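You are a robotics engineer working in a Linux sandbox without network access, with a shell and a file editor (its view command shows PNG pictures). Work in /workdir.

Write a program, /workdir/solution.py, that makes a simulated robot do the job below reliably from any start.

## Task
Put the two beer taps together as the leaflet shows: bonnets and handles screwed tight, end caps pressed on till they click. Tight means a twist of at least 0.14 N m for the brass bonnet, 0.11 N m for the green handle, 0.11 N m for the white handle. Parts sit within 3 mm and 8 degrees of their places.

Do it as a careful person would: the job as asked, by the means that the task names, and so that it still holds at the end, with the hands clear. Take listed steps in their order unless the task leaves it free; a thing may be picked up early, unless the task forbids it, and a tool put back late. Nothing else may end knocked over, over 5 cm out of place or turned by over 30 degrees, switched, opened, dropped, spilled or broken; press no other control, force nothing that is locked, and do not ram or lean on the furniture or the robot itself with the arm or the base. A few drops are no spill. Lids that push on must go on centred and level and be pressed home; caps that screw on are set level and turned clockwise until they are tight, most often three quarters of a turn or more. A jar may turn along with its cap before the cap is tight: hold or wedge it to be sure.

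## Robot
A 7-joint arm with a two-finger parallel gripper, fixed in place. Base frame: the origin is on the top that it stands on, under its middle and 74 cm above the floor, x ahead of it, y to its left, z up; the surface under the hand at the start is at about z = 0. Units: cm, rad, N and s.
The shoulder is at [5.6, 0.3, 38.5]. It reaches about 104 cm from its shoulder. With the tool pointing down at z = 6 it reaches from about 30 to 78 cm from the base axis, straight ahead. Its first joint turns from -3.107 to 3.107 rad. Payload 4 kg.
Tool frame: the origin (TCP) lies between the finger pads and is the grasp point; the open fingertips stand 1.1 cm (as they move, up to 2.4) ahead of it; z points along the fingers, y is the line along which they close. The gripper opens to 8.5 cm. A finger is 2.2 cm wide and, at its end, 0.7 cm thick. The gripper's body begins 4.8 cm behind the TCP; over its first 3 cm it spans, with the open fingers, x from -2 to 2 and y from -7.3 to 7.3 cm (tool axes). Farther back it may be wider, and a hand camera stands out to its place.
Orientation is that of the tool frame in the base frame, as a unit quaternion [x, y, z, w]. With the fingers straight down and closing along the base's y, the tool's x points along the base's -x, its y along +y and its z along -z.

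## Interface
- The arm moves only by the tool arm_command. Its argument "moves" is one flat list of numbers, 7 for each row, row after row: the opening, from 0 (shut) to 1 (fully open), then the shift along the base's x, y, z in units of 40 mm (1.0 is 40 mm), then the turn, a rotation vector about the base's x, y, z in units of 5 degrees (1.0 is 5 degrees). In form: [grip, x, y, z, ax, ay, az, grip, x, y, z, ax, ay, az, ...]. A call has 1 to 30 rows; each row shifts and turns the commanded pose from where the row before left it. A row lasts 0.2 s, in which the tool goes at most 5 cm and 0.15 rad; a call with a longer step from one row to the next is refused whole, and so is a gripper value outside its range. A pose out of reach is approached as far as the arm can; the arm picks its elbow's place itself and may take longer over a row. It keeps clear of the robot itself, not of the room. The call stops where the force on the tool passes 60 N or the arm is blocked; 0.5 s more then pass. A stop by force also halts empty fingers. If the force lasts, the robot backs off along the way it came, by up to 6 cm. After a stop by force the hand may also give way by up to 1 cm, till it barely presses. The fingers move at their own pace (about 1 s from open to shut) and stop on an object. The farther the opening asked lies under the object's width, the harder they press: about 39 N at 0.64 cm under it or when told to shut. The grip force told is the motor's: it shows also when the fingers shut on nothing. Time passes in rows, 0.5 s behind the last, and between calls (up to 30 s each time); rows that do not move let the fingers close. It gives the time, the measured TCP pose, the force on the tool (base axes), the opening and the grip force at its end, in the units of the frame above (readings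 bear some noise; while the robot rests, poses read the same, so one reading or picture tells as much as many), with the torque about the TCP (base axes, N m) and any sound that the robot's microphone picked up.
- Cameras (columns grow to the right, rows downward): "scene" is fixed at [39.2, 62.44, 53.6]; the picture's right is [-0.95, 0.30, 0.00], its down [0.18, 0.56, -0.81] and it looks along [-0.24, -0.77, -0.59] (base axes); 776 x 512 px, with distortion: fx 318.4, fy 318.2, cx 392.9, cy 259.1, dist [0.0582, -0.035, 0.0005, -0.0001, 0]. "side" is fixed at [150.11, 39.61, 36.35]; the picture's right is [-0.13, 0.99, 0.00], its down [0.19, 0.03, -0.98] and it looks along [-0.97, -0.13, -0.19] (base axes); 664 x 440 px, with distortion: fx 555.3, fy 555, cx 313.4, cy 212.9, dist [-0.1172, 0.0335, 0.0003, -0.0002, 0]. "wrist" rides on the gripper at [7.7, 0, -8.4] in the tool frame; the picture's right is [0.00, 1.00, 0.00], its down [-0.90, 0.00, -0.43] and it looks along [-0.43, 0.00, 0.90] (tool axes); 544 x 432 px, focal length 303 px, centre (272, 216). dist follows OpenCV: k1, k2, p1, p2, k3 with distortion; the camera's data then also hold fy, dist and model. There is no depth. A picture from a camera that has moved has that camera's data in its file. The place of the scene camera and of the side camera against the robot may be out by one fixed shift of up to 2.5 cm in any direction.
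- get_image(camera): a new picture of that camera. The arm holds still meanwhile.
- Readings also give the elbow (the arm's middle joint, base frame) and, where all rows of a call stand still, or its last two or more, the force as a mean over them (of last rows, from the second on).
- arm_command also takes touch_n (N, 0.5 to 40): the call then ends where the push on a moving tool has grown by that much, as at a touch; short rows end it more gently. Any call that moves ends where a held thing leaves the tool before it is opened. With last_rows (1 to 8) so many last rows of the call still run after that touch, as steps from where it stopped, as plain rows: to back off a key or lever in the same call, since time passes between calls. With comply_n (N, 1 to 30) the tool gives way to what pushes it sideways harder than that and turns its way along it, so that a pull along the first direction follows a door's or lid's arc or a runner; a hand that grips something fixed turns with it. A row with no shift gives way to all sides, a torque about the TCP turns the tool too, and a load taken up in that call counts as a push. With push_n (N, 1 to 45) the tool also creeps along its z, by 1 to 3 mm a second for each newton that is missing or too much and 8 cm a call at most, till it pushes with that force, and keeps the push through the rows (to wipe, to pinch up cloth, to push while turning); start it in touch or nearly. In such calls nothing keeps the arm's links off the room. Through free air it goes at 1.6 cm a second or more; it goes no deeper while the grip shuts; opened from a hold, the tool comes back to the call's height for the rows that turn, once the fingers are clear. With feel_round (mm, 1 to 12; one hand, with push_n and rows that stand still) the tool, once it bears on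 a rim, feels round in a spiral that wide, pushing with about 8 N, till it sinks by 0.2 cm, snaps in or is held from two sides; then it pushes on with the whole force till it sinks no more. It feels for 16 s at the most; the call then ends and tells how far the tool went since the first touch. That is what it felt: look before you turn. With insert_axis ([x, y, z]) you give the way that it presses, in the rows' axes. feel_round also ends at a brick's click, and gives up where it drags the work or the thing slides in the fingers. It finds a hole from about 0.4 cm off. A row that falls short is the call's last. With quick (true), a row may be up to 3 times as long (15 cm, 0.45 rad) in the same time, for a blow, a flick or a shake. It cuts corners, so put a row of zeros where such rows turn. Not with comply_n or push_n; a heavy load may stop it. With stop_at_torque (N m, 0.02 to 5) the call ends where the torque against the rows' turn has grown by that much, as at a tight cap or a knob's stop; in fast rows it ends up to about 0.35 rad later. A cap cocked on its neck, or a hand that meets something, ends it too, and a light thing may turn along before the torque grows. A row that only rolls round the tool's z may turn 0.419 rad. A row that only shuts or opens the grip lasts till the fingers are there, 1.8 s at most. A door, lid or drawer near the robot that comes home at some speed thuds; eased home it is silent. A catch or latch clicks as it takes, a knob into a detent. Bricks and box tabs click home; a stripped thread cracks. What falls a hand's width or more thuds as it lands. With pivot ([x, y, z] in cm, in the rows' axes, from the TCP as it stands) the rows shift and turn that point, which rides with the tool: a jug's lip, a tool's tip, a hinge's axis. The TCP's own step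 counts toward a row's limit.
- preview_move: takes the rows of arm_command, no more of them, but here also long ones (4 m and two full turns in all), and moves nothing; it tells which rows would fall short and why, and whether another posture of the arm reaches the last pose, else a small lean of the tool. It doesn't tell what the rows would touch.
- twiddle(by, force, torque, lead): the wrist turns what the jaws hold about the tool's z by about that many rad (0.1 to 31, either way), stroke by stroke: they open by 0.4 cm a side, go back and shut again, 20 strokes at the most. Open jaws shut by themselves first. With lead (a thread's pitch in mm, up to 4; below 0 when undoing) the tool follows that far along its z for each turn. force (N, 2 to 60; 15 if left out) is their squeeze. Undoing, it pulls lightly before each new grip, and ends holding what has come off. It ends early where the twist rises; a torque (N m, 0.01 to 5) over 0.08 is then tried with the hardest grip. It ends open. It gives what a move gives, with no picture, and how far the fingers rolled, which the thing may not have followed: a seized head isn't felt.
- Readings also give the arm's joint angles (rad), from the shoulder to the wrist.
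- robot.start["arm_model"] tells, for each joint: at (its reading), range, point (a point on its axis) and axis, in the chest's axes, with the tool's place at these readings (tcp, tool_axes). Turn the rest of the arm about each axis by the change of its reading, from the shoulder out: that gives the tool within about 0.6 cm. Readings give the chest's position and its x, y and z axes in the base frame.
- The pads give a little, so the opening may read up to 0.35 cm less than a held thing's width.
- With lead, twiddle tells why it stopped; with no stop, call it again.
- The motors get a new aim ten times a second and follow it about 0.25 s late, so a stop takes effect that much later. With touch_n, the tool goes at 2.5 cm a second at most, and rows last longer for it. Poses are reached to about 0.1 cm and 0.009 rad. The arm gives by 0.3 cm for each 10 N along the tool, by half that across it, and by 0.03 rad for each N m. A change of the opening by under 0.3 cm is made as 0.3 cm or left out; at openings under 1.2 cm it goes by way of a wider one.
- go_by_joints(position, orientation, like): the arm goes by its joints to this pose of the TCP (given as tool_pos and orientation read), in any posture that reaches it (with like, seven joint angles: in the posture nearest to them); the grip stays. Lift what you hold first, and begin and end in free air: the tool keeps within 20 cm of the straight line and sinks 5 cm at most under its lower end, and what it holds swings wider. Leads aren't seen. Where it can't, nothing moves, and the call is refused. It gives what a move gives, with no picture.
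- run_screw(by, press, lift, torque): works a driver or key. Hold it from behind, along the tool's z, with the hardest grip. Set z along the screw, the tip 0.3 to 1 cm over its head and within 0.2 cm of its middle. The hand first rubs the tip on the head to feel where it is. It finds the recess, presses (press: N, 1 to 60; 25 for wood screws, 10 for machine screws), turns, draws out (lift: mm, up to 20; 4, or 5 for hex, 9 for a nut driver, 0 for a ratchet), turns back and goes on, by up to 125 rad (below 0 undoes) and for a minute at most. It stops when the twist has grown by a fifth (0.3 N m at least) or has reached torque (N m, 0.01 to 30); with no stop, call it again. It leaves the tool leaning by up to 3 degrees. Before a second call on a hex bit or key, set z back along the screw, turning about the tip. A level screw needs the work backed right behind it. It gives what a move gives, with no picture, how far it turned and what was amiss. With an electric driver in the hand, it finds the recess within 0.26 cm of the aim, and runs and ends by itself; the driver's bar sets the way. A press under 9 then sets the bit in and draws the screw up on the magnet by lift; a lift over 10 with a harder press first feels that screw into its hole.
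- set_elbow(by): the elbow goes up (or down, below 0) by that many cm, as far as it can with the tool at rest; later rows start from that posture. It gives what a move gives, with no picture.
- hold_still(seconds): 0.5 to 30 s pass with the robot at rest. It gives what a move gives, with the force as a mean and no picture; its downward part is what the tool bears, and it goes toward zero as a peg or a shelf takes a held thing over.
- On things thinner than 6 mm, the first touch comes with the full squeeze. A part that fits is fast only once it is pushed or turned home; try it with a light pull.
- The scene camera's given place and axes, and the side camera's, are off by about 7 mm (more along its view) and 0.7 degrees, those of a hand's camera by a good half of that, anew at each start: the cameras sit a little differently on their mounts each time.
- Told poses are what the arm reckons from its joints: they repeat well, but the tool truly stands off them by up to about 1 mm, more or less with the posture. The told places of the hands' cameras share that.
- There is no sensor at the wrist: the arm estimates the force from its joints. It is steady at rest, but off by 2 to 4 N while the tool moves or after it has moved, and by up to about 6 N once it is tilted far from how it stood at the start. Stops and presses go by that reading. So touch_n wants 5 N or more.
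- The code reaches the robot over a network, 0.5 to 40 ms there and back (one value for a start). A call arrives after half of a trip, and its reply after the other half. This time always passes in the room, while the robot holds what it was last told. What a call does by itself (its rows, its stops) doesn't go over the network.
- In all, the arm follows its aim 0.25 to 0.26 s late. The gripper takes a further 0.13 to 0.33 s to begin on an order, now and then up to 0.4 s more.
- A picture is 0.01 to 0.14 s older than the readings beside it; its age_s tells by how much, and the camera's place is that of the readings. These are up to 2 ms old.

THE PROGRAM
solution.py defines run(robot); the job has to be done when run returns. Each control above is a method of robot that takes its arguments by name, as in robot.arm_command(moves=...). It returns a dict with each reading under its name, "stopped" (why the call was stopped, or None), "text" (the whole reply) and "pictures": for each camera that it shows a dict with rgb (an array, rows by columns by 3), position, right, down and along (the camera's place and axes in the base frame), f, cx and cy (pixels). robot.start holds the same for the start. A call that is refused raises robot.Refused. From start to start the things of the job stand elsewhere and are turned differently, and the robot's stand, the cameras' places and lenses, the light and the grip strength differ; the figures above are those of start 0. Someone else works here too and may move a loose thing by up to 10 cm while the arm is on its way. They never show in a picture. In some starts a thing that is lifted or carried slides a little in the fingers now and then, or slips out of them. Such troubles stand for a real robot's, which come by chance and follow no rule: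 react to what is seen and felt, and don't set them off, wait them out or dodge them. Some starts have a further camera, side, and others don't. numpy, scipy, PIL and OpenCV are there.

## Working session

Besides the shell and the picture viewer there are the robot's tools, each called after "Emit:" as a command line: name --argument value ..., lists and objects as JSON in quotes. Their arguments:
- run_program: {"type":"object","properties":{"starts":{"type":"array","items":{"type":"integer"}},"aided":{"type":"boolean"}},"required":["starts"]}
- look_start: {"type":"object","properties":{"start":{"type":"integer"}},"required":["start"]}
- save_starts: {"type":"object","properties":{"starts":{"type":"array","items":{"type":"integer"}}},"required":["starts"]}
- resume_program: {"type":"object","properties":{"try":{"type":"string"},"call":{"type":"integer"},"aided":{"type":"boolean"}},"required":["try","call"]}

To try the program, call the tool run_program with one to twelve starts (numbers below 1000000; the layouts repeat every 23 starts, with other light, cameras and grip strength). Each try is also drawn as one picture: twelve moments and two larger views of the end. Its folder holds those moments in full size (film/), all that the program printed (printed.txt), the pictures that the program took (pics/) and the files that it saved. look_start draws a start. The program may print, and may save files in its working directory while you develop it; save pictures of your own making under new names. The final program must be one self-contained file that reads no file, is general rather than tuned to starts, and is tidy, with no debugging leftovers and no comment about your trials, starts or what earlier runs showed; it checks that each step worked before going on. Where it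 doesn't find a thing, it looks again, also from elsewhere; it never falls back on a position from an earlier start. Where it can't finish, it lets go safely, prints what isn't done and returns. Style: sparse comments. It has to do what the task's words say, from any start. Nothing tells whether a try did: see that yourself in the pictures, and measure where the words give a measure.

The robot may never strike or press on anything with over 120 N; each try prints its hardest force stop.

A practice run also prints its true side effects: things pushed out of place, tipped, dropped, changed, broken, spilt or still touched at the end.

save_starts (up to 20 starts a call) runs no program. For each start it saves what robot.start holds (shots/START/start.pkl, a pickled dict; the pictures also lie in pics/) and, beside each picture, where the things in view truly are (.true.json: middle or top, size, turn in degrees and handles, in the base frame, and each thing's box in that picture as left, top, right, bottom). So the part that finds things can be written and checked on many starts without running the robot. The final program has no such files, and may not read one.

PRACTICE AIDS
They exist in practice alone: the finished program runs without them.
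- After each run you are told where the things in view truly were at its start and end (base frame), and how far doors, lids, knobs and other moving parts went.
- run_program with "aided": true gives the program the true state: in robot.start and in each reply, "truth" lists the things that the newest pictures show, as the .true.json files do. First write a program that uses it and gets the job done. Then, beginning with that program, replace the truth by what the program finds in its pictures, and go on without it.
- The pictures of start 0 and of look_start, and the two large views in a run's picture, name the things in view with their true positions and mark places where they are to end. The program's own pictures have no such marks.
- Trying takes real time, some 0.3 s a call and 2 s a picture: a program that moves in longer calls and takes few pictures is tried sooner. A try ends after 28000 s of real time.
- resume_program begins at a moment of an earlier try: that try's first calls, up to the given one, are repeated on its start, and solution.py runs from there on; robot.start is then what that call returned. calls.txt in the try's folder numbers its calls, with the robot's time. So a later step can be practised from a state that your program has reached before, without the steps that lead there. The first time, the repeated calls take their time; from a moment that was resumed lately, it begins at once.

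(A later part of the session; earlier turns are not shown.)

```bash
            top = self.feel_top(part)
            if tight and -0.3 < top - kind.top < 0.25 and (kind is not CAP or "snap" in arm.heard):
                self.skyline = max(self.skyline, kind.seat + kind.shape.profile[-1][1])
                return
        raise Trouble(f"the {part.name} would not go home")

    def let_go(self):
        """Lower what is held until it bears, open the fingers and rise."""
        arm = self.arm
        if arm.held_width:
            arm.held_width = None
            arm.go((at_height(arm.aim, 2.5),), step=0.4, touch_n=6)
        arm.grip(min(arm.gap + 1.5, FULL_OPENING))
        if self.done[1:]:
            arm.go((at_height(arm.aim, max(arm.aim[2], self.skyline + 10)),), touch_n=15)
        else:
            arm.shift(UP * 3, touch_n=15)

    def insist(self, step, *things):
        """Do a step; after a setback measure the table anew and try again."""
        for tries_left in (2, 1, 0):
            try:
                return step(*things)
            except Trouble:
                if not tries_left:
                    raise
                self.let_go()
                self.survey()

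    def run(self):
        self.take_posture()
        self.survey()
        for tray in (PAN, GRID):
            self.insist(self.fit_tray, tray)
            self.done.append(tray.name)
        self.remember_table()
        self.insist(self.feel_stems)
        for part in PARTS:
            self.insist(self.assemble, part)
            self.done.append(part.name)


def run(robot):
    job = Job(robot)
    try:
        job.run()
    except (Trouble, robot.Refused) as trouble:
        left = [thing.name for thing in (PAN, GRID, *PARTS) if thing.name not in job.done]
        print(f"Stopped: {trouble}. Not done: {', '.join(left)}.")
    job.let_go()
EOF
./build.sh; cat > t12.py <<'EOF'
import re,glob,time,numpy as np
exec(open('solution.py').read())
np.set_printoptions(precision=2,suppress=True,linewidth=200)
for f in sorted(glob.glob('runs/027*/log.txt')):
    L=open(f).read()
    T,B,D=[Pose(*map(float,x)) for x in re.findall(r'P\(([-\d.]+) ([-\d.]+) ([-\d.]+)\)',[l for l in L.split('\n') if l.startswith('survey')][0])]
    j=Job.__new__(Job); j.tower,j.board,j.tray_board=T,B,D; j.skyline=22.4; j.done=[]; j.chance=np.random.default_rng(0)
    out=[]; t=time.time()
    for part in PARTS:
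        foot=B(*part.slot,1)
        options = [(0.1 * abs(turn) + abs(lean) + j.chance.random(), azimuth(foot) + 180 + turn, lean) for turn in range(-135, 136, 15) for lean in (0, -4, -8, -13, -19, -25)]
        e,g=j.best_grasp(part,foot,UP,options)
        out.append('%d/%d'%(g[0]-azimuth(foot)-180,g[1]) if g else None); j.done.append(part.name); j.skyline=max(j.skyline,part.kind.seat+part.kind.shape.profile[-1][1])
    room=j.room(); gap=4.4
    def clearance(choice):
        p, yaw = choice
        return min(room.way_in(p + UP * 3 - 2 * tool_axes(yaw, a)[:, 2], yaw, a, gap)[1] for a in LEANS)
    t1=time.time()
    st=[[turn for turn in range(45,316,15) if clearance((p,azimuth(p)+turn))>0] for p in [D(x,y,1) for x,y in ((0,-5),(-3,-6),(3,-6))]]
    print(f[9:16],*out,'%.1f %.1f'%(t1-t,time.time()-t1)); print('   ',st)
EOF
python3 t12.py
```

```text
1223 solution.py
start11 0/0 0/0 0/-4 0/-13 -15/0 15/0 0/0 0/0 0/0 0/0 0/0 0/-8 0.3 1.5
    [[60, 135, 225, 240, 285, 300], [60, 75, 120, 135, 225, 240, 255, 270, 285, 300], [60, 135, 225, 240, 300]]
start12 0/0 0/0 0/-4 0/-13 15/0 15/0 0/0 0/0 0/0 0/0 0/0 0/-8 0.2 1.5
    [[60, 120, 135, 225, 240, 255, 270, 285, 300], [75, 120, 135, 225, 240, 255, 270, 285], [60, 135, 225, 240, 285, 300]]
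start13 0/0 0/0 0/-4 0/-13 -15/0 15/0 0/0 0/0 0/0 0/0 0/0 0/-8 0.3 1.7
    [[120, 135, 225, 240, 270, 285, 300], [60, 120, 135, 225, 240, 255, 270, 285, 300], [120, 135, 225, 300]]
start14 0/0 0/0 0/-4 0/-13 15/0 15/0 0/0 0/0 0/0 0/0 0/0 0/-8 0.2 1.4
    [[60, 75, 135, 225, 240, 255, 285, 300], [60, 75, 120, 135, 225, 240, 255, 270, 285, 300], [60, 135, 225, 240, 255, 300]]
start15 0/0 0/0 0/-4 0/-13 -15/0 15/0 0/0 0/0 0/0 0/0 0/0 0/-8 0.2 1.7
    [[], [240, 285], [135, 225]]
start16 0/0 0/0 0/-4 0/-13 -15/0 15/0 0/0 0/0 0/0 0/0 0/0 0/-8 0.2 1.7
    [[60, 135, 225, 240, 285], [60, 135, 225, 240, 255, 270, 285, 300], [135, 225]]
start17 0/0 0/0 0/-4 0/-13 -15/0 15/0 0/0 0/0 0/0 0/0 0/0 0/-8 0.3 1.7
    [[60, 120, 135, 225, 240, 285, 300], [60, 120, 135, 225, 240, 255, 270, 285, 300], [120, 135, 225, 285, 300]]
start18 0/0 0/0 0/-4 0/-13 15/0 15/0 0/0 0/0 0/0 0/0 0/0 0/-8 0.3 1.5
    [[60, 120, 135, 225, 240, 255, 270, 285, 300], [75, 105, 120, 135, 225, 240, 255, 270, 285], [60, 135, 225, 240, 255, 270, 285, 300]]
```

```bash
cd /workdir && cat build.sh && cat s_arm.py && cat s_see.py
```

```text
#!/bin/bash
# build.sh [extra files...]
cd /workdir; cat s_arm.py s_see.py s_part.py $(ls s_room.py 2>/dev/null) s_job.py "$@" > solution.py; python3 -m py_compile solution.py; wc -l solution.py
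"""Assemble the two beer taps as the leaflet shows. Lengths in cm, angles in degrees."""
from collections import namedtuple
from itertools import product

import cv2
import numpy as np
from scipy.optimize import least_squares
from scipy.spatial.transform import Rotation

UP = np.array([0., 0., 1.])
SHOULDER = np.array([6., 0., 38.5])
WRIST_BACK = 31.0
REACH = (26.0, 71.8)
FULL_OPENING = 8.5
LEANS = (-55, 35)
CAMERA = np.array([7.7, 0, -8.4])
UPRIGHT_JOINTS = [0., 0.4, 0., 1.5, 0., 1.3, 0.]


class Trouble(Exception):
    """A step did not work."""


class Slipped(Trouble):
    """The held thing is gone from the fingers."""


def norm(v):
    return np.linalg.norm(v, axis=-1)


def wrap(angle, period=360):
    return (angle + period / 2) % period - period / 2


def spin(yaw):
    c, s = np.cos(np.radians(yaw)), np.sin(np.radians(yaw))
    return np.array([[c, -s, 0], [s, c, 0], [0, 0, 1]])


def at_height(p, z):
    return np.array([p[0], p[1], z], float)


def heading(v):
    return np.degrees(np.arctan2(v[1], v[0]))


def azimuth(p):
    return heading(p - SHOULDER)


def unwound(yaw, p):
    """The same yaw, counted so that the wrist is turned least at p."""
    return azimuth(p) + 180 + wrap(yaw - azimuth(p) - 180)


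def tool_axes(yaw, lean=0.):
    """Fingers down; a positive lean tips them away from the camera's side."""
    c, s = np.cos(np.radians(lean)), np.sin(np.radians(lean))
    return spin(yaw) @ np.array([[-c, 0, s], [0, 1, 0], [-s, 0, -c]])


def tip_lead(gap):
    """How far the fingertips stand ahead of the TCP at this opening."""
    return np.sqrt(32.66 - (gap / 2 - 0.6) ** 2) - 3.315


def into_reach(p, axes):
    """The nearest point at the same height that the wrist can reach."""
    wrist = p - WRIST_BACK * axes[:, 2] - SHOULDER
    flat = at_height(wrist, 0)
    low, high = np.sqrt(np.maximum(np.square(REACH) - wrist[2] ** 2, 0))
    return p + flat * (np.clip(norm(flat), low, high) / norm(flat) - 1)


class Arm:
    """Turns absolute poses (position, yaw, lean) into the robot's relative rows."""

    def __init__(self, robot):
        self.robot = robot
        self.heard, self.held_width = "", None
        self.read(robot.start)
        self.sync()
        self.opening = min(self.gap, FULL_OPENING)

    def read(self, reply):
        self.reply = reply
        self.pos = np.array(reply["tool_pos"], float)
        self.axes = Rotation.from_quat(reply["orientation"]).as_matrix()
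        self.gap = reply["finger_gap"]
        self.force = np.array(reply["contact_force"], float)
        self.stopped = reply["stopped"]
        self.heard += str(reply.get("heard") or "")
        if self.held_width and ("left the tool" in (self.stopped or "") or self.gap < 0.6 * self.held_width):
            self.held_width = None
            self.sync()
            raise Slipped("it slipped out of the fingers")

    def sync(self):
        self.aim, self.aim_axes = self.pos.copy(), self.axes.copy()
        yaw = np.degrees(np.arctan2(-self.axes[0, 1], self.axes[1, 1]))
        wound = np.degrees(self.reply["joint angles"][6]) + 180 + azimuth(self.pos)
        self.yaw = wound + wrap(yaw - wound)
        ahead = spin(-self.yaw) @ self.axes[:, 2]
        self.lean = np.degrees(np.arctan2(ahead[0], -ahead[2]))

    def go(self, *poses, step=4., turn=7., **options):
        """Move through poses (position[, yaw[, lean]]); true if the whole way was made."""
        way = []
        last = np.array([*self.aim, self.yaw, self.lean])
        for position, *angles in poses:
            goal = np.array([*position, *angles, *last[3 + len(angles):]], float)
            n = int(max(norm((goal - last)[:3]) / step, norm((goal - last)[3:]) / turn) + 0.999) or 1
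            way += list(np.linspace(last, goal, n + 1)[1:])
            last = goal
        rows = []
        p0, axes0 = self.aim, self.aim_axes
        for pose in way:
            axes = tool_axes(*pose[3:])
            p = into_reach(pose[:3], axes)
            twist = Rotation.from_matrix(axes @ axes0.T).as_rotvec(degrees=True)
            n = int(max(norm(p - p0) / 4.9, norm(twist) / 8.4)) + 1
            row = [self.opening / FULL_OPENING, *((p - p0) / 4 / n), *(twist / 5 / n)]
            rows += [(row, None)] * (n - 1) + [(row, (p, axes, *pose[3:]))]
            p0, axes0 = p, axes
        for i in range(0, len(rows), 30):
            start = self.aim
            self.read(self.robot.arm_command(moves=[float(x) for row, _ in rows[i:i + 30] for x in row], **options))
            if self.stopped or "out of reach" in self.reply["text"]:
                self.sync()
                if "lies on the row" in self.reply["text"] and norm(p0 - start) > 0:
                    line = (p0 - start) / norm(p0 - start)
                    self.aim = start + line * ((self.pos - start) @ line)
                    self.aim_axes, self.yaw, self.lean = axes0, *last[3:]
                return False
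        self.aim, self.aim_axes, self.yaw, self.lean = p0, axes0, *last[3:]
        if "push_n" in options:
            self.sync()
        return True

    def move(self, *poses, **options):
        """Like go, through free air."""
        if not self.go(*poses, **options):
            raise Trouble(f"the arm was stopped on its way ({self.stopped or 'out of reach'})")

    def shift(self, by, **options):
        return self.go((self.aim + by,), **options)

    def grip(self, opening):
        self.opening, self.held_width = opening, None
        self.read(self.robot.arm_command(moves=[opening / FULL_OPENING, 0, 0, 0, 0, 0, 0]))
        if self.stopped:
            self.sync()

    def clamp(self, width):
        self.grip(max(0., width - 0.7))
        if not 0.85 * width - 0.1 < self.gap < width + 0.7:
            raise Slipped("the fingers missed it")
        self.held_width = width

    def press(self, newtons, **options):
        """Push straight down with this force."""
        still = [self.opening / FULL_OPENING, 0, 0, 0, 0, 0, 0]
        self.read(self.robot.arm_command(moves=still * 6, push_n=newtons, insert_axis=[0, 0, -1], **options))
        self.sync()

    def descend_onto(self, p, heights=(0.9, 0.3, 0.)):
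        """Come down to p in stages, taking out the sideways following error; false if something is in the way."""
        for height in heights:
            if not self.go((p + UP * height,), step=1., touch_n=10):
                break
            self.aim = at_height(self.pos, self.aim[2])
        return self.pos[2] < p[2] + 0.35


class Pose:
    """A place on the table: origin and turn about the vertical."""

    def __init__(self, x, y, yaw):
        self.origin, self.yaw = np.array([x, y, 0.]), yaw

    def __call__(self, *local):
        return self.origin + np.squeeze(np.array(local, float)) @ spin(self.yaw).T

    def local(self, p):
        return (p - self.origin) @ spin(self.yaw)

    def moved(self, x, y, yaw=0.):
        return Pose(*self(x, y, 0)[:2], self.yaw + yaw)


class View:
    """A hand-camera picture. `mount` is the camera's error: its shift, its turn about the fingertips, and zoom."""

    def __init__(self, picture, mount, tool, tool_axes, gap):
        self.rgb = cv2.GaussianBlur(picture["rgb"].astype(np.float32), (0, 0), 0.7)
        self.log = np.log(self.rgb + 12)
        self.told_focal, self.centre = picture["f"], np.array([picture["cx"], picture["cy"]]) - 0.5
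        self.told_eye = np.array(picture["position"], float)
        u, _, vt = np.linalg.svd(np.stack([picture[k] for k in ("right", "down", "along")], 1))
        self.told_axes = u @ vt
        self.tool, self.tool_axes, self.gap = tool, tool_axes, gap
        self.set_mount(mount)
        self.mask_fingers()
        level = cv2.GaussianBlur(self.rgb, (0, 0), 6) + 12
        gx, gy = (cv2.Sobel(self.rgb, cv2.CV_32F, i, 1 - i, scale=1 / 8) / level for i in (1, 0))
        xx, yy, xy = (gx * gx).mean(-1), (gy * gy).mean(-1), (gx * gy).mean(-1)
        strength = np.log1p(np.sqrt(xx + yy) / 0.03) / (xx + yy + 1e-4)
        self.edges = np.dstack([(xx - yy) * strength, 2 * xy * strength])

    def set_mount(self, mount):
        pivot = (self.tool - self.told_eye) @ self.told_axes
        self.axes = self.told_axes @ Rotation.from_rotvec(mount[3:6], degrees=True).as_matrix()
        self.focal = self.told_focal * (1 + mount[6])
        self.eye = self.tool + self.tool_axes @ mount[:3] - self.axes @ (pivot * [1, 1, 1 + mount[6]])

    def mask_fingers(self):
        mask = np.ones(self.rgb.shape[:2], np.float32)
        outline = np.array([[1.2, 0, 0], [1.2, 1, 0], [1.4, 2.2, -3.2], [1, 7.5, -5.6],
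                            [-3, 7.5, -7], [-3, 0, -7], [-1.2, 0, 0]]) + [0, self.gap / 2, tip_lead(self.gap)]
        for side in (-1, 1):
            uv = self.project(self.tool + outline * [1, side, 1] @ self.tool_axes.T)
            cv2.fillPoly(mask, [uv.round().astype(np.int32)], 0)
        self.clear = cv2.erode(mask, np.ones((9, 9)), borderValue=0)

    def project(self, points):
        d = (points - self.eye) @ self.axes
        return d[..., :2] / np.maximum(d[..., 2:], 0.1) * self.focal + self.centre

    def on_plane(self, z):
        """The point at this height that each pixel shows."""
        uv = np.dstack(np.indices(self.clear.shape)[::-1])
        rays = np.dstack([(uv - self.centre) / self.focal, np.ones(self.clear.shape)]) @ self.axes.T
        return self.eye + rays * (z - self.eye[2]) / rays[..., 2:]

    def edge_match(self, points, tangents):
        """How well the picture's edges follow these 3D curve points."""
        uv = self.project(points)
        du, dv = np.moveaxis(self.project(points + 0.05 * tangents) - uv, -1, 0)
        edges = self.sample(self.edges, uv)
        return (edges[..., 0] * (dv * dv - du * du) - edges[..., 1] * 2 * du * dv) / (du * du + dv * dv + 1e-9)

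    @staticmethod
    def sample(image, uv):
        flat = uv.reshape(-1, 2).astype(np.float32)
        rows = np.resize(flat, (len(flat) // 1000 + 1, 1000, 2))
        values = cv2.remap(image, rows, None, cv2.INTER_LINEAR)
        return values.reshape(-1, *image.shape[2:])[:len(flat)].reshape(*uv.shape[:-1], *image.shape[2:])


def tint(log_rgb):
    """Brightness, warmth and greenness of log colours."""
    return log_rgb @ np.float32([[0.2, 1, -0.7], [0.2, 0, 1.4], [0.2, -1, -0.7]])


def paint(rgb):
    return tint(np.log(np.float32(rgb) + 12))


WOOD, SLATE, GREY, WHITE = (190, 145, 90), (70, 68, 64), (135, 137, 135), (225, 225, 215)
BLACK, BRASS, GREEN, ORANGE, BLUE = (42, 42, 40), (170, 135, 40), (55, 130, 65), (235, 150, 75), (65, 105, 190)

# A flat base: size, height, colour, and the marks (x, y, z, width, depth, colour) that tell its turn.
Plate = namedtuple("Plate", "name size top colour marks")
TOWER = Plate("tap tower", (22., 22.), 1.2, SLATE,
              [(-5, 2.4, 1.2, 4.4, 1.8, GREEN), (5, 2.4, 1.2, 4.4, 1.8, WHITE), (0, 7.5, 16, 15, 3, GREY)])
PARTS_BOARD = Plate("parts board", (20., 25.), 1., GREY,
                    [(7.5, -4.5, 2, 2, 2, BLUE), (2.5, -4.5, 2, 2, 2, ORANGE), (-5, 2, 3, 2.4, 2.4, BRASS),
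                     (5, 2, 3, 2.4, 2.4, BRASS), (5, 9, 7, 2, 2, GREEN)])
TRAY_BOARD = Plate("drip tray board", (21., 25.), 1., GREY, [(0, 5.95, 2.6, 16, 7, BLACK)])
PLATES = (TOWER, PARTS_BOARD, TRAY_BOARD)


def tints_at(views, points):
    """Each view's tint at the points, and a weight that favours the view from straight above."""
    tints, weights = [], []
    for view in views:
        uv = view.project(points)
        tints.append(tint(view.sample(view.log, uv)))
        weights.append(view.sample(view.clear, uv) * (view.eye[2] / norm(points - view.eye)) ** 12)
    return np.array(tints), np.array(weights)


def blend(views, points):
    tints, weights = tints_at(views, points)
    return ((tints * weights[..., None]).sum(0) / (weights.sum(0)[..., None] + 1e-9)).astype(np.float32)


def find_plate(views, plate, cell=0.5):
    """Match a drawing of the plate against a top-down mosaic of the table; returns (pose, likeness)."""
    span = np.arange(-56, 56, cell)
    x, y = np.meshgrid(span, span)
    middle = np.array([50., 10., 0.])
    mosaic = blend(views, middle + np.stack([x, y, np.ones_like(x)], -1))
    mosaic[~mosaic.any(-1)] = paint(GREY)
    mosaic[..., 1] = np.minimum(mosaic[..., 1], np.median(mosaic[..., 1]) + 0.6)
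    half = np.array(plate.size) / 2
    x, y = np.meshgrid(*(np.arange(-h - 1.5 + cell / 2, h + 1.5, cell) for h in half))
    drawing = np.tile(paint(WOOD), (*x.shape, 1))
    for cx, cy, z, width, depth, colour in [(0, 0, 0, *plate.size, plate.colour)] + plate.marks:
        if z < 10:
            drawing[(abs(x - cx) < width / 2) & (abs(y - cy) < depth / 2)] = paint(colour)
    best = (-1, None)
    for yaw in range(0, 360, 3):
        turn = cv2.getRotationMatrix2D((len(span) / 2,) * 2, yaw, 1)
        turned = cv2.warpAffine(mosaic, turn, (len(span),) * 2, borderMode=cv2.BORDER_REPLICATE)
        _, likeness, _, corner = cv2.minMaxLoc(cv2.matchTemplate(turned, drawing, cv2.TM_CCOEFF_NORMED))
        if likeness > best[0]:
            offset = span[0] + (np.array(corner) + (np.array(x.shape[::-1]) - 1) / 2) * cell
            best = (likeness, Pose(*middle[:2], yaw).moved(*offset))

    def marks_agree(pose):
        total = 0
        ground = blend(views, pose(np.random.default_rng(0).uniform(-1, 1, (200, 3)) * [*half, 0] + UP))
        for cx, cy, z, width, depth, colour in plate.marks:
            patch = np.array([[cx + width * i, cy + depth * j, z] for i in (-.3, 0, .3) for j in (-.25, .25)])
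            wanted = paint(colour) - paint(plate.colour)
            tints, weights = tints_at(views, pose(patch))
            seen = np.clip((tints - np.median(ground, 0)) @ wanted / (wanted @ wanted), 0, 1) * (weights > 0)
            total += seen.mean(1).max()
        return total

    turns = (0, 90, 180, 270) if half[0] == half[1] else (0, 180)
    return max((best[1].moved(0, 0, t) for t in turns), key=marks_agree), best[0]


def plate_outline(plate, pose, eye):
    """Points, tangents and outward normals of the plate's outline against the table, seen from eye."""
    normals = np.repeat([[1., 0, 0], [0, 1, 0], [-1, 0, 0], [0, -1, 0]], 24, 0)
    along = np.cross(UP, normals)
    local = (normals / 2 + along * np.tile(np.linspace(-.46, .46, 24), 4)[:, None]) * [*plate.size, 0]
    local[:, 2] = np.where(((pose.local(eye) - local) * normals).sum(1) < 0, plate.top, 0)
    return local, along, normals


def find_rim(view, plate, pose, reach):
    """Where the outline really lies in the picture: local points, their pixels and outward pixel normals."""
    local, along, outward = plate_outline(plate, pose, view.eye)
    uv = view.project(pose(local))
    tangent = view.project(pose(local + 0.1 * along)) - uv
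    tangent /= norm(tangent)[:, None] + 1e-9
    normal = tangent[:, ::-1] * [1, -1]
    normal *= np.sign(((view.project(pose(local + 0.1 * outward)) - uv) * normal).sum(1))[:, None]
    steps = np.arange(-reach - 4, reach + 4.1, 0.5)
    line = uv[:, None] + steps[:, None] * normal[:, None]
    rgb = sum(view.sample(view.rgb, line + k * tangent[:, None]) for k in (-2, 0, 2)) / 3
    red = rgb[..., 0] - rgb[..., 2]
    slope = red[:, 2:] - red[:, :-2]
    peak = slope[:, 7:-7].argmax(1) + 7
    row = np.arange(len(uv))
    a, b, c = (slope[row, peak + k] for k in (-1, 0, 1))
    offset = steps[peak + 1] + 0.25 * (a - c) / np.minimum(a - 2 * b + c, -1e-6)
    warmth = np.log((rgb[..., 0] + 12) / (rgb[..., 2] + 12))
    good = (b >= a) & (b >= c) & (b > 4) & (warmth[row, peak + 8] - warmth[row, peak - 6] > 0.22)
    good &= (view.sample(view.clear, line).min(1) > 0.5) & (norm(pose(local) - view.eye) < 75)
    return local[good], (uv + normal * offset[:, None])[good], normal[good]


def fit_plates(views, poses, mount, free_mount, reaches=(10, 6, 3, 2)):
    """Fit the plates' poses (and the camera's turn and zoom) to their outlines; also counts the points that fit."""
    names = list(poses)
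    plates = {plate.name: plate for plate in PLATES}
    x = np.array([0., *mount[3:], *(v for n in names for v in (*poses[n].origin[:2], poses[n].yaw))])
    start = x.copy()
    spread = np.array([1.] + ([1., 1, 1, 0.01] if free_mount else [1e-6] * 4) + [3., 3, 6] * len(names))

    def unpack(x):
        for view in views:
            view.set_mount(np.append(mount[:3], x[1:5]))
        return {name: Pose(*x[5 + 3 * i:8 + 3 * i]) for i, name in enumerate(names)}

    def misses(x):
        now = unpack(x)
        return [((uv - view.project(now[name](local).reshape(-1, 3))) * normal).sum(1) - x[0]
                for view, name, local, uv, normal in rims]

    for reach in reaches:
        now = unpack(x)
        rims = [(view, name, *find_rim(view, plates[name], now[name], reach)) for view in views for name in names]
        x = least_squares(lambda x: np.concatenate([*misses(x), (x - start) / spread]), x, x_scale=spread,
                          loss="cauchy", f_scale=max(0.4, reach / 5)).x
    support = dict.fromkeys(names, 0)
    for rim, miss in zip(rims, misses(x)):
        support[rim[1]] += int((abs(miss) < 1).sum())
    return unpack(x), np.append(mount[:3], x[1:5]), support
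```

```bash
cd /workdir && cat s_part.py && cat s_room.py
```

```text
# A turned part: (radius, height) profile and the radii of the holes in its lower and upper face.
Shape = namedtuple("Shape", "profile holes")
RING_SHAPE = Shape([(0.84, 0), (0.875, 0.1), (0.875, 0.7), (0.84, 0.8)], (0.46, 0.46))
COLLAR_SHAPE = Shape([(0.89, 0), (0.93, 0.16), (0.93, 1.24), (0.89, 1.4)], (0.45, 0.45))
BONNET_SHAPE = Shape([(1.42, 0), (1.49, 2), (1.31, 2.8)], (0.95, 0.46))
HANDLE_SHAPE = Shape([(0.97, 0), (1.1, 3), (1.36, 4.5), (1.44, 7.2), (1.37, 7.5), (0.25, 7.5), (0.25, 8.2)], (0.4, 0))
CAP_SHAPE = Shape([(1.49, 0), (1.49, 1.24), (1, 1.6), (0.05, 1.85)], (0.3, 0))


def shape_outline(shape, foot, axis, eye, spacing=0.15):
    """Points and tangents of the edges that the part shows to the eye."""
    profile = np.array(shape.profile, float)
    height = (eye - foot) @ axis
    towards = eye - foot - height * axis + 1e-6
    distance = norm(towards)
    frame = np.array([towards / distance, np.cross(axis, towards / distance), axis])
    faces = np.diff(profile, axis=0)[:, ::-1] * [1, -1]
    faces = np.vstack([[0, -1], faces / norm(faces)[:, None], [0, 1]])
    points, tangents = [], []

    def circle(radius, z, keep):
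        angle = np.linspace(0, 2 * np.pi, int(2 * np.pi * radius / spacing) + 1, endpoint=False)
        c, s = np.cos(angle), np.sin(angle)
        shown = keep(lambda n: n[0] * (distance * c - radius) + n[1] * (height - z) > 0)
        points.append(np.stack([radius * c, radius * s, z + 0 * c], 1)[shown])
        tangents.append(np.stack([-s, c, 0 * c], 1)[shown])

    for (radius, z), below, above in zip(profile, faces, faces[1:]):
        sharp = below @ above < 0.75
        circle(radius, z, lambda seen: (seen(below) | seen(above)) & (sharp | (seen(below) != seen(above))))
    for radius, z, face in zip(shape.holes, profile[[0, -1], 1], faces[[0, -1]]):
        if radius:
            circle(radius, z, lambda seen: seen(face))
    for start, end, face in zip(profile, profile[1:], faces[1:]):
        c = (start[0] * face[0] - face[1] * (height - start[1])) / (distance * face[0] + 1e-9)
        for s in np.sqrt(max(0, 1 - c * c)) * np.array([-1, 1]) if abs(c) < 1 else ():
            a, b = (np.array([r * c, r * s, z]) for r, z in (start, end))
            n = int(norm(b - a) * abs(s) * distance / norm(eye - foot) / spacing) + 1
            points.append(a + (b - a) * (np.arange(n)[:, None] + 0.5) / n)
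            tangents.append(np.tile((b - a) / norm(b - a), (n, 1)))
    points, tangents = np.vstack(points), np.vstack(tangents)
    sight = np.array([distance, 0, height]) - points
    probe = points[:, None] + (sight / norm(sight)[:, None])[:, None] * np.linspace(0.3, 7, 16)[:, None]
    inside = norm(probe[..., :2]) < np.interp(probe[..., 2], profile[:, 1], profile[:, 0], 0, 0) - 0.06
    shown = ~inside.any(1)
    return foot + points[shown] @ frame, tangents[shown] @ frame


def grid_search(score, spans, steps, halvings=4):
    """The offsets that score best: a grid over +-spans, then a climb; a span of zero stays put."""
    def best_of(centre, counts, steps):
        axes = [np.arange(-n, n + 1) * step for n, step in zip(counts, steps)]
        trials = centre + np.stack(np.meshgrid(*axes), -1).reshape(-1, len(axes))
        scores = np.concatenate([score(trials[i:i + 1000]) for i in range(0, len(trials), 1000)])
        return trials[scores.argmax()], scores.max()

    spans, steps = np.array(spans, float), np.array(steps, float)
    best, top = best_of(0, (spans / steps + 0.01).astype(int), steps)
    for _ in range(halvings):
        steps /= 2
        for _ in range(4):
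            last = top
            best, top = best_of(best, (spans > 0).astype(int), steps)
            if top < last + 1e-4:
                break
    return best, top


def fit_shape(views, shape, foot, axis, directions, spans, step=0.1, masked=True, doubt=0.):
    """Slide the part's outline along the directions until it fits; returns its foot and the fit's strength."""
    outlines = [shape_outline(shape, foot, axis, view.eye) for view in views]

    def score(trials):
        total = 0
        for view, (points, tangents) in zip(views, outlines):
            moved = points + (trials @ directions)[:, None]
            match = view.edge_match(moved, tangents)
            total += (match * view.sample(view.clear, view.project(moved)) if masked else match).mean(1)
        return total / len(views) - doubt * norm(trials)

    offsets, strength = grid_search(score, spans, [step] * len(spans))
    return foot + offsets @ directions, strength


def rest_height(shape, axis):
    """How high the part's foot lies over what the part rests on."""
    return max(radius * norm(axis[:2]) - z * axis[2] for radius, z in shape.profile)


def find_shape(views, shape, near, reach):
    """Fit a part that lies any way up on or over the ground at near; returns its foot, its axis and the strength."""
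    half = shape.profile[-1][1] / 2

    def fit(axis, middle, spans, step):
        foot, strength = fit_shape(views, shape, middle - half * axis, axis, np.eye(3), spans, step)
        return foot, axis, strength

    axes = [-tool_axes(yaw, tilt)[:, 2] for tilt, step in ((0, 360), (45, 45), (90, 15), (135, 45), (180, 360))
            for yaw in range(0, 360, step)]
    fits = [fit(axis, near + UP * (0.5 + rest_height(shape, axis) + half * axis[2]), [reach, reach, 1.6], 0.2)
            for axis in axes]
    results = []
    for best in sorted(fits, key=lambda fit: -fit[2])[:4]:
        for angle in (16, 8, 8, 4, 2):
            foot, axis, _ = best
            turns = Rotation.from_rotvec(angle * np.vstack([np.eye(3), -np.eye(3)]), degrees=True)
            best = max([best] + [fit(turned, foot + half * axis, [0.2] * 3, 0.1) for turned in turns.apply(axis)],
                       key=lambda fit: fit[2])
        results.append(best)
    return max(results, key=lambda fit: fit[2])


def rectangle(x, y, z, width, depth, spacing, corner=0.):
    """Points and tangents along the sides of a level rectangle."""
    rows = []
    for along, length, across in ((np.array([1., 0, 0]), width, depth), (np.array([0., 1, 0]), depth, width)):
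        n = int(length / spacing) + 1
        for t in (np.arange(n) + 0.5) / n - 0.5:
            for side in (-0.5, 0.5):
                rows.append([*([x, y, z] + along * t * (length - 2 * corner) + np.cross(UP, along) * side * across),
                             *along])
    return rows


PAN_WIRE = np.array(rectangle(0, 0, 2.15, 17.8, 8.5, 0.4, 0.5) + rectangle(0, 0, 2.15, 17.25, 7.95, 0.4, 0.4)
                    + rectangle(-8.2, 0, 1.7, 0.8, 7.2, 0.4) + rectangle(8.2, 0, 1.7, 0.8, 7.2, 0.4))
GRID_DETAIL = np.array([row for i in range(-6, 7) for row in rectangle(1.2 * i, 0, 0.4, 0.4, 4.8, 1)]
                       + rectangle(0, -3.35, 1.8, 2.2, 0.7, 0.25) + rectangle(0, 3.35, 1.8, 2.2, 0.7, 0.25))
GRID_WIRE = np.vstack([rectangle(0, 0, 0.4, 16.9, 7.6, 0.25), GRID_DETAIL])


def fit_wire(views, wire, foot, axes, spans, steps):
    """Shift and turn the wire model (own axes: x, y, z, then turns about them) until it fits the pictures."""
    def placed(trials):
        return foot + trials[:, :3] @ axes.T, axes @ Rotation.from_rotvec(trials[:, 3:], degrees=True).as_matrix()

    def score(trials):
        feet, turns = placed(trials)
        points = feet[:, None] + wire[:, :3] @ turns.transpose(0, 2, 1)
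        tangents = wire[:, 3:] @ turns.transpose(0, 2, 1)
        total = count = 0
        for view in views:
            seen = view.sample(view.clear, view.project(points))
            total += (np.tanh(0.6 * view.edge_match(points, tangents)) * seen).sum(1)
            count += seen.sum(1)
        return total / np.maximum(count, 0.85 * len(wire) * len(views))

    best, strength = grid_search(score, spans, steps)
    feet, turns = placed(best[None])
    return feet[0], turns[0], strength


def find_wire(views, wire, foot, yaw, tiles):
    """Search squares of 8 cm round foot for the wire model, level at first and then tilted."""
    stages = (([4, 4, 1, 0, 0, 9 + 30 * (len(tiles) > 1)], [.4, .4, 1, 1, 1, 3]),
              ([0, 2, 1.5, 16, 0, 0], [1, .2, .25, 2, 1, 1]), ([1.5, 0, .5, 0, 10, 4], [.25, 1, .25, 1, 2, 2]),
              ([.1, .4, .4, 4, 1, 1], [.2, .2, .2, 2, 2, 2]))
    fits = []
    for x in tiles:
        for y in tiles:
            fit = foot + spin(yaw) @ [8 * x, 8 * y, 0], spin(yaw)
            for spans, steps in stages:
                fit = fit_wire(views, wire[::3], *fit[:2], spans, steps)
            fits.append(fit)
    best = max(fits, key=lambda fit: fit[2] - max(0, -fit[0][2]))
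    best = fit_wire(views, wire, *best[:2], [2.6, 1, 1.2, 1, 1, 1], [.2, .2, .2, 2, 2, 2])
    return fit_wire(views, wire, *best[:2], [.2, .4, .6, 4, 2, 1], [.2, .2, .2, 2, 2, 2])


def fit_fingers(views):
    """The camera's shift on its mount, from where the edges of the open fingers show."""
    edges = np.array([[[1.09, 4.38, 0.84], [1.09, 4.86, 0.84]], [[0.7, 4.28, 1.13], [-0.7, 4.28, 1.13]],
                      [[-1.09, 4.28, 0.7], [-1.09, 4.28, -1.5]], [[1.09, 4.44, 0.5], [1.09, 4.44, -2.3]],
                      [[1.09, 4.96, 0.6], [1.09, 4.96, -2.3]], [[1.09, 4.54, -2.6], [1.09, 4.86, -2.6]]])
    starts, ends = np.vstack([edges, edges * [1, -1, 1]]).transpose(1, 0, 2)
    points = np.linspace(starts, ends, 6).reshape(-1, 3)
    tangents = np.tile((ends - starts) / norm(ends - starts)[:, None], (6, 1))

    def score(shifts):
        return sum(view.edge_match(view.tool + (points - shifts[:, None]) @ view.tool_axes.T,
                                   tangents @ view.tool_axes.T).mean(1) for view in views)

    return grid_search(score, [1.4, 1, 1.8], [0.08, 0.08, 0.1])[0]


STEM_PLACES = ((-5, -0.5), (5, -0.5))
STEM_WIDTH, STEM_STEP, STEM_TIP, PIN_TIP = 0.8, 21.1, 22.4, 29.4
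TRAY_PLACE = (0, -5.75)

# slot: its place on the board; seat: its foot's height when home; play: its way from there to the front stops;
# grip: where the fingertips go on it.
Tray = namedtuple("Tray", "name wire detail slot seat play grip width turn lean")
PAN = Tray("drip pan", PAN_WIRE, PAN_WIRE, (0, -6.45, 1), 1.2, 0.18, (0, -4.13, 0.8), 0.27, 180, 0)
GRID = Tray("drip grid", GRID_WIRE, GRID_DETAIL, (0, 6, 2.2), 2.9, 0.3, (0, -3.32, 0.85), 2.2, 90, 15)

# waist: how far over its foot it is gripped; seat and top: its foot and upper face when home;
# slack: the tilt from which it rights itself when set down.
Kind = namedtuple("Kind", "shape width waist seat top torque slack")
SEAL = Kind(RING_SHAPE, 1.78, 0.4, 17.7, 18.5, 0, 40)
RING = Kind(RING_SHAPE, 1.78, 0.4, 18.5, 19.3, 0, 40)
BONNET = Kind(BONNET_SHAPE, 3., 1.6, 17., 19.8, 0.25, 20)
COLLAR = Kind(COLLAR_SHAPE, 1.89, 0.7, 19.8, 21.2, 0, 25)
HANDLE = Kind(HANDLE_SHAPE, 2.86, 5.6, 21.2, 28.7, 0.19, 5)
CAP = Kind(CAP_SHAPE, 3., 0.62, 28.7, 30.55, 0, 25)

Part = namedtuple("Part", "name kind tap slot")
PARTS = [Part("first seal", SEAL, 0, (-7.5, -10)), Part("second seal", SEAL, 1, (-2.5, -10)),
         Part("first friction ring", RING, 0, (2.5, -10)), Part("second friction ring", RING, 1, (7.5, -10)),
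         Part("first bonnet", BONNET, 0, (-5, 2)), Part("second bonnet", BONNET, 1, (5, 2)),
         Part("first collar", COLLAR, 0, (-7.5, -4.5)), Part("second collar", COLLAR, 1, (-2.5, -4.5)),
         Part("green handle", HANDLE, 0, (5, 9)), Part("white handle", HANDLE, 1, (-5, 9)),
         Part("orange cap", CAP, 0, (2.5, -4.5)), Part("blue cap", CAP, 1, (7.5, -4.5))]


def block(*sides):
    return np.stack(np.meshgrid(*sides, indexing="ij"), -1).reshape(-1, len(sides))


def hand_points(gap):
    """Points on the fingers, the gripper's body, the camera and the wrist, in the tool frame."""
    pad, tip = gap / 2, tip_lead(gap)
    half = np.vstack([block((-1.1, -0.4, 0.4, 1.1), (pad, pad + 0.7), tip - np.arange(0, 4, 0.8)),
                      block((-1.8, 1.8), (pad + 1, pad + 2.6), (tip - 4, -3.4)),
                      block((-2, 2), (0, 2.5, pad + 3.1), (-4.8, -7)),
                      block((-5.5, -2.5, 3, 6.5, 10), (0, 2.2, 4.5), (-7.2, -11)),
                      block((-4, 0, 4), (0, 4), (-15, -19, -23, -28))])
    return np.vstack([half, half * [1, -1, 1]])


class Room:
    """What the hand has to keep clear of: flat tops, round rods and the leaflet behind the parts board."""

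    def __init__(self, tower, board, tray_board, skyline, waiting):
        self.board = board
        self.tops = [(pose, plate.size, plate.top) for pose, plate in zip((tower, board, tray_board), PLATES)]
        self.tops.append((tower.moved(*TRAY_PLACE), (17.8, 8.5), 3.35))
        rods = [(tower(0, 7.5, 0), tower(0, 7.5, 15), 3.2), (tower(-7, 7.5, 15.5), tower(7, 7.5, 15.5), 3.3),
                (at_height(SHOULDER, 0), SHOULDER, 8)]
        for (x, y), side in zip(STEM_PLACES, (-1, 1)):
            rods += [(tower(x, 7, 15.5), tower(x, y, 15.5), 2.4), (tower(x, -2, 14), tower(x, -3.4, 11.5), 1.6),
                     (tower(x, y, 17), tower(x, y, skyline - 1), 2),
                     (tower(-0.7, TRAY_PLACE[1] + 3.35 * side, 4.2), tower(0.7, TRAY_PLACE[1] + 3.35 * side, 4.2), 0.6),
                     (tray_board(5.5 * side, 2, 1.7), tray_board(5.5 * side, 10, 1.7), 0.7)]
        for part in PARTS:
            radius, height = np.max(part.kind.shape.profile, 0) if part in waiting else (0.2, 1)
            rods.append((board(*part.slot, 1.2), board(*part.slot, max(1.3, 1 + height - 0.7 * radius)), radius + 0.1))
        self.starts, self.ends, self.radii = (np.array(column) for column in zip(*rods))

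    def ground(self, points):
        return np.max([top * (abs(pose.local(points)[..., :2]) < np.array(size) / 2).all(-1)
                       for pose, size, top in self.tops], 0)

    def clearance(self, points):
        lines, offsets = self.ends - self.starts, points[:, None] - self.starts
        along = np.clip((offsets * lines).sum(-1) / norm(lines) ** 2, 0, 1)
        leaflet = 19.5 + 0.55 * points[:, 2] - self.board.local(points)[:, 1] + np.maximum(points[:, 2] - 28, 0) * 9
        return min((norm(offsets - along[..., None] * lines) - self.radii).min(), leaflet.min(),
                   (points[:, 2] - self.ground(points)).min() + 0.5)

    def clearance_along(self, places, yaw, lean, gap):
        """The least room that the hand has on straight lines through the places."""
        way = np.vstack([np.linspace(a, b, int(norm(b - a) / 1.5) + 2) for a, b in zip(places, places[1:])])
        return self.clearance((way[:, None] + hand_points(gap) @ tool_axes(yaw, lean).T).reshape(-1, 3))

    def way_in(self, p, yaw, lean, gap):
        """From where the hand can come down and then in along its fingers to p, and how much room it has."""
        axes = tool_axes(yaw, lean)
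        if abs(yaw - azimuth(p) - 180) < 150 and (into_reach(p, axes) == p).all():
            for back in (4, 9, 15):
                entry = p + UP * 0.9 - back * axes[:, 2]
                room = self.clearance_along([p, p + UP * 0.9, entry, at_height(entry, 32)], yaw, lean, gap)
                if room > 0.1 and (into_reach(entry, axes) == entry).all():
                    return entry, room
        return None, 0

    def viewpoints(self, target):
        """Up to three poses, each with its entry, from which the camera sees the target from different sides."""
        found, sights = [], []
        for distance, lean, turn in product((9, 15, 22), (10, -25, -50), (0, 120, -120, 60, -60, 90, -90, 30, -30)):
            yaw = azimuth(target) + 180 + turn
            axes = tool_axes(yaw, lean)
            p = target - distance * axes[:, 2]
            eye = p + axes @ CAMERA
            sight = (eye - target) / norm(eye - target)
            if len(found) < 3 and all(norm(sight - other) > 0.45 for other in sights):
                entry, _ = self.way_in(p, yaw, lean, FULL_OPENING)
                if entry is not None and self.clearance(np.linspace(target + 2 * sight, eye, 20)) > 0:
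                    found.append((entry, p, yaw, lean))
                    sights.append(sight)
        return found

    def grasp_place(self, kind, foot, axis, yaw, lean):
        """The tool's place for gripping the part, as deep as the ground allows; None if that is too shallow."""
        axes, waist = tool_axes(yaw, lean), foot + axis * kind.waist
        floor = foot[2] - rest_height(kind.shape, axis)
        aside = 0.9 * np.sin(np.radians(lean)) * (waist[2] - floor < 1.1)
        tips = waist + axes @ [-aside, 0, 0.8]
        corners = tips + block((-1.1, 1.1), np.array([-1, 1]) * (kind.width / 2 + 1.2), (0,)) @ axes.T
        ground = np.maximum(self.ground(corners), floor - 0.15)
        lift = max(0, (ground - corners[:, 2]).max() + 0.08)
        if 0.8 + (0.3 * abs(axis[2]) - lift) * -axes[2, 2] > 0.3:
            return tips + UP * lift - axes[:, 2] * tip_lead(kind.width)
        return None


def new_things(before, after, room, middle, cell=0.25):
    """Places where something has turned up between two sets of pictures, the plainest first."""
    marks, kernel = [], np.ones((3, 3))
    for old, new in zip(before, after):
        uv = old.project(new.on_plane(1))
        was = old.sample(old.log, uv)
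        was += np.median(new.log - was, axis=(0, 1))
        change = norm(np.maximum(0, np.maximum(new.log - cv2.dilate(was, kernel), cv2.erode(was, kernel) - new.log)))
        backdrop = np.log(cv2.medianBlur(new.rgb.astype(np.uint8), 51) + np.float32(12))
        stands_out = np.clip(norm(new.log - backdrop) - norm(was - backdrop), 0, change)
        marks.append(cv2.GaussianBlur(np.minimum(stands_out, 0.6) * new.clear * old.sample(old.clear, uv), (0, 0), 3))
    span = np.arange(-40, 40, cell)
    points = block(span, span, (0,)) + at_height(middle, 0)
    points[:, 2] = room.ground(points)
    votes = np.array([[view.sample(mark, view.project(points + UP * z)) for view, mark in zip(after, marks)]
                      for z in (0.7, 1.7, 2.7)])
    score = (np.sqrt(np.sort(votes, 1)[:, -4:-1]).mean(1) ** 2).max(0)
    places = []
    while len(places) < 5 and score.max() > 0.004:
        places.append((points[score.argmax()], score.max()))
        score[norm((points - places[-1][0])[:, :2]) < 2] = 0
    return places
```

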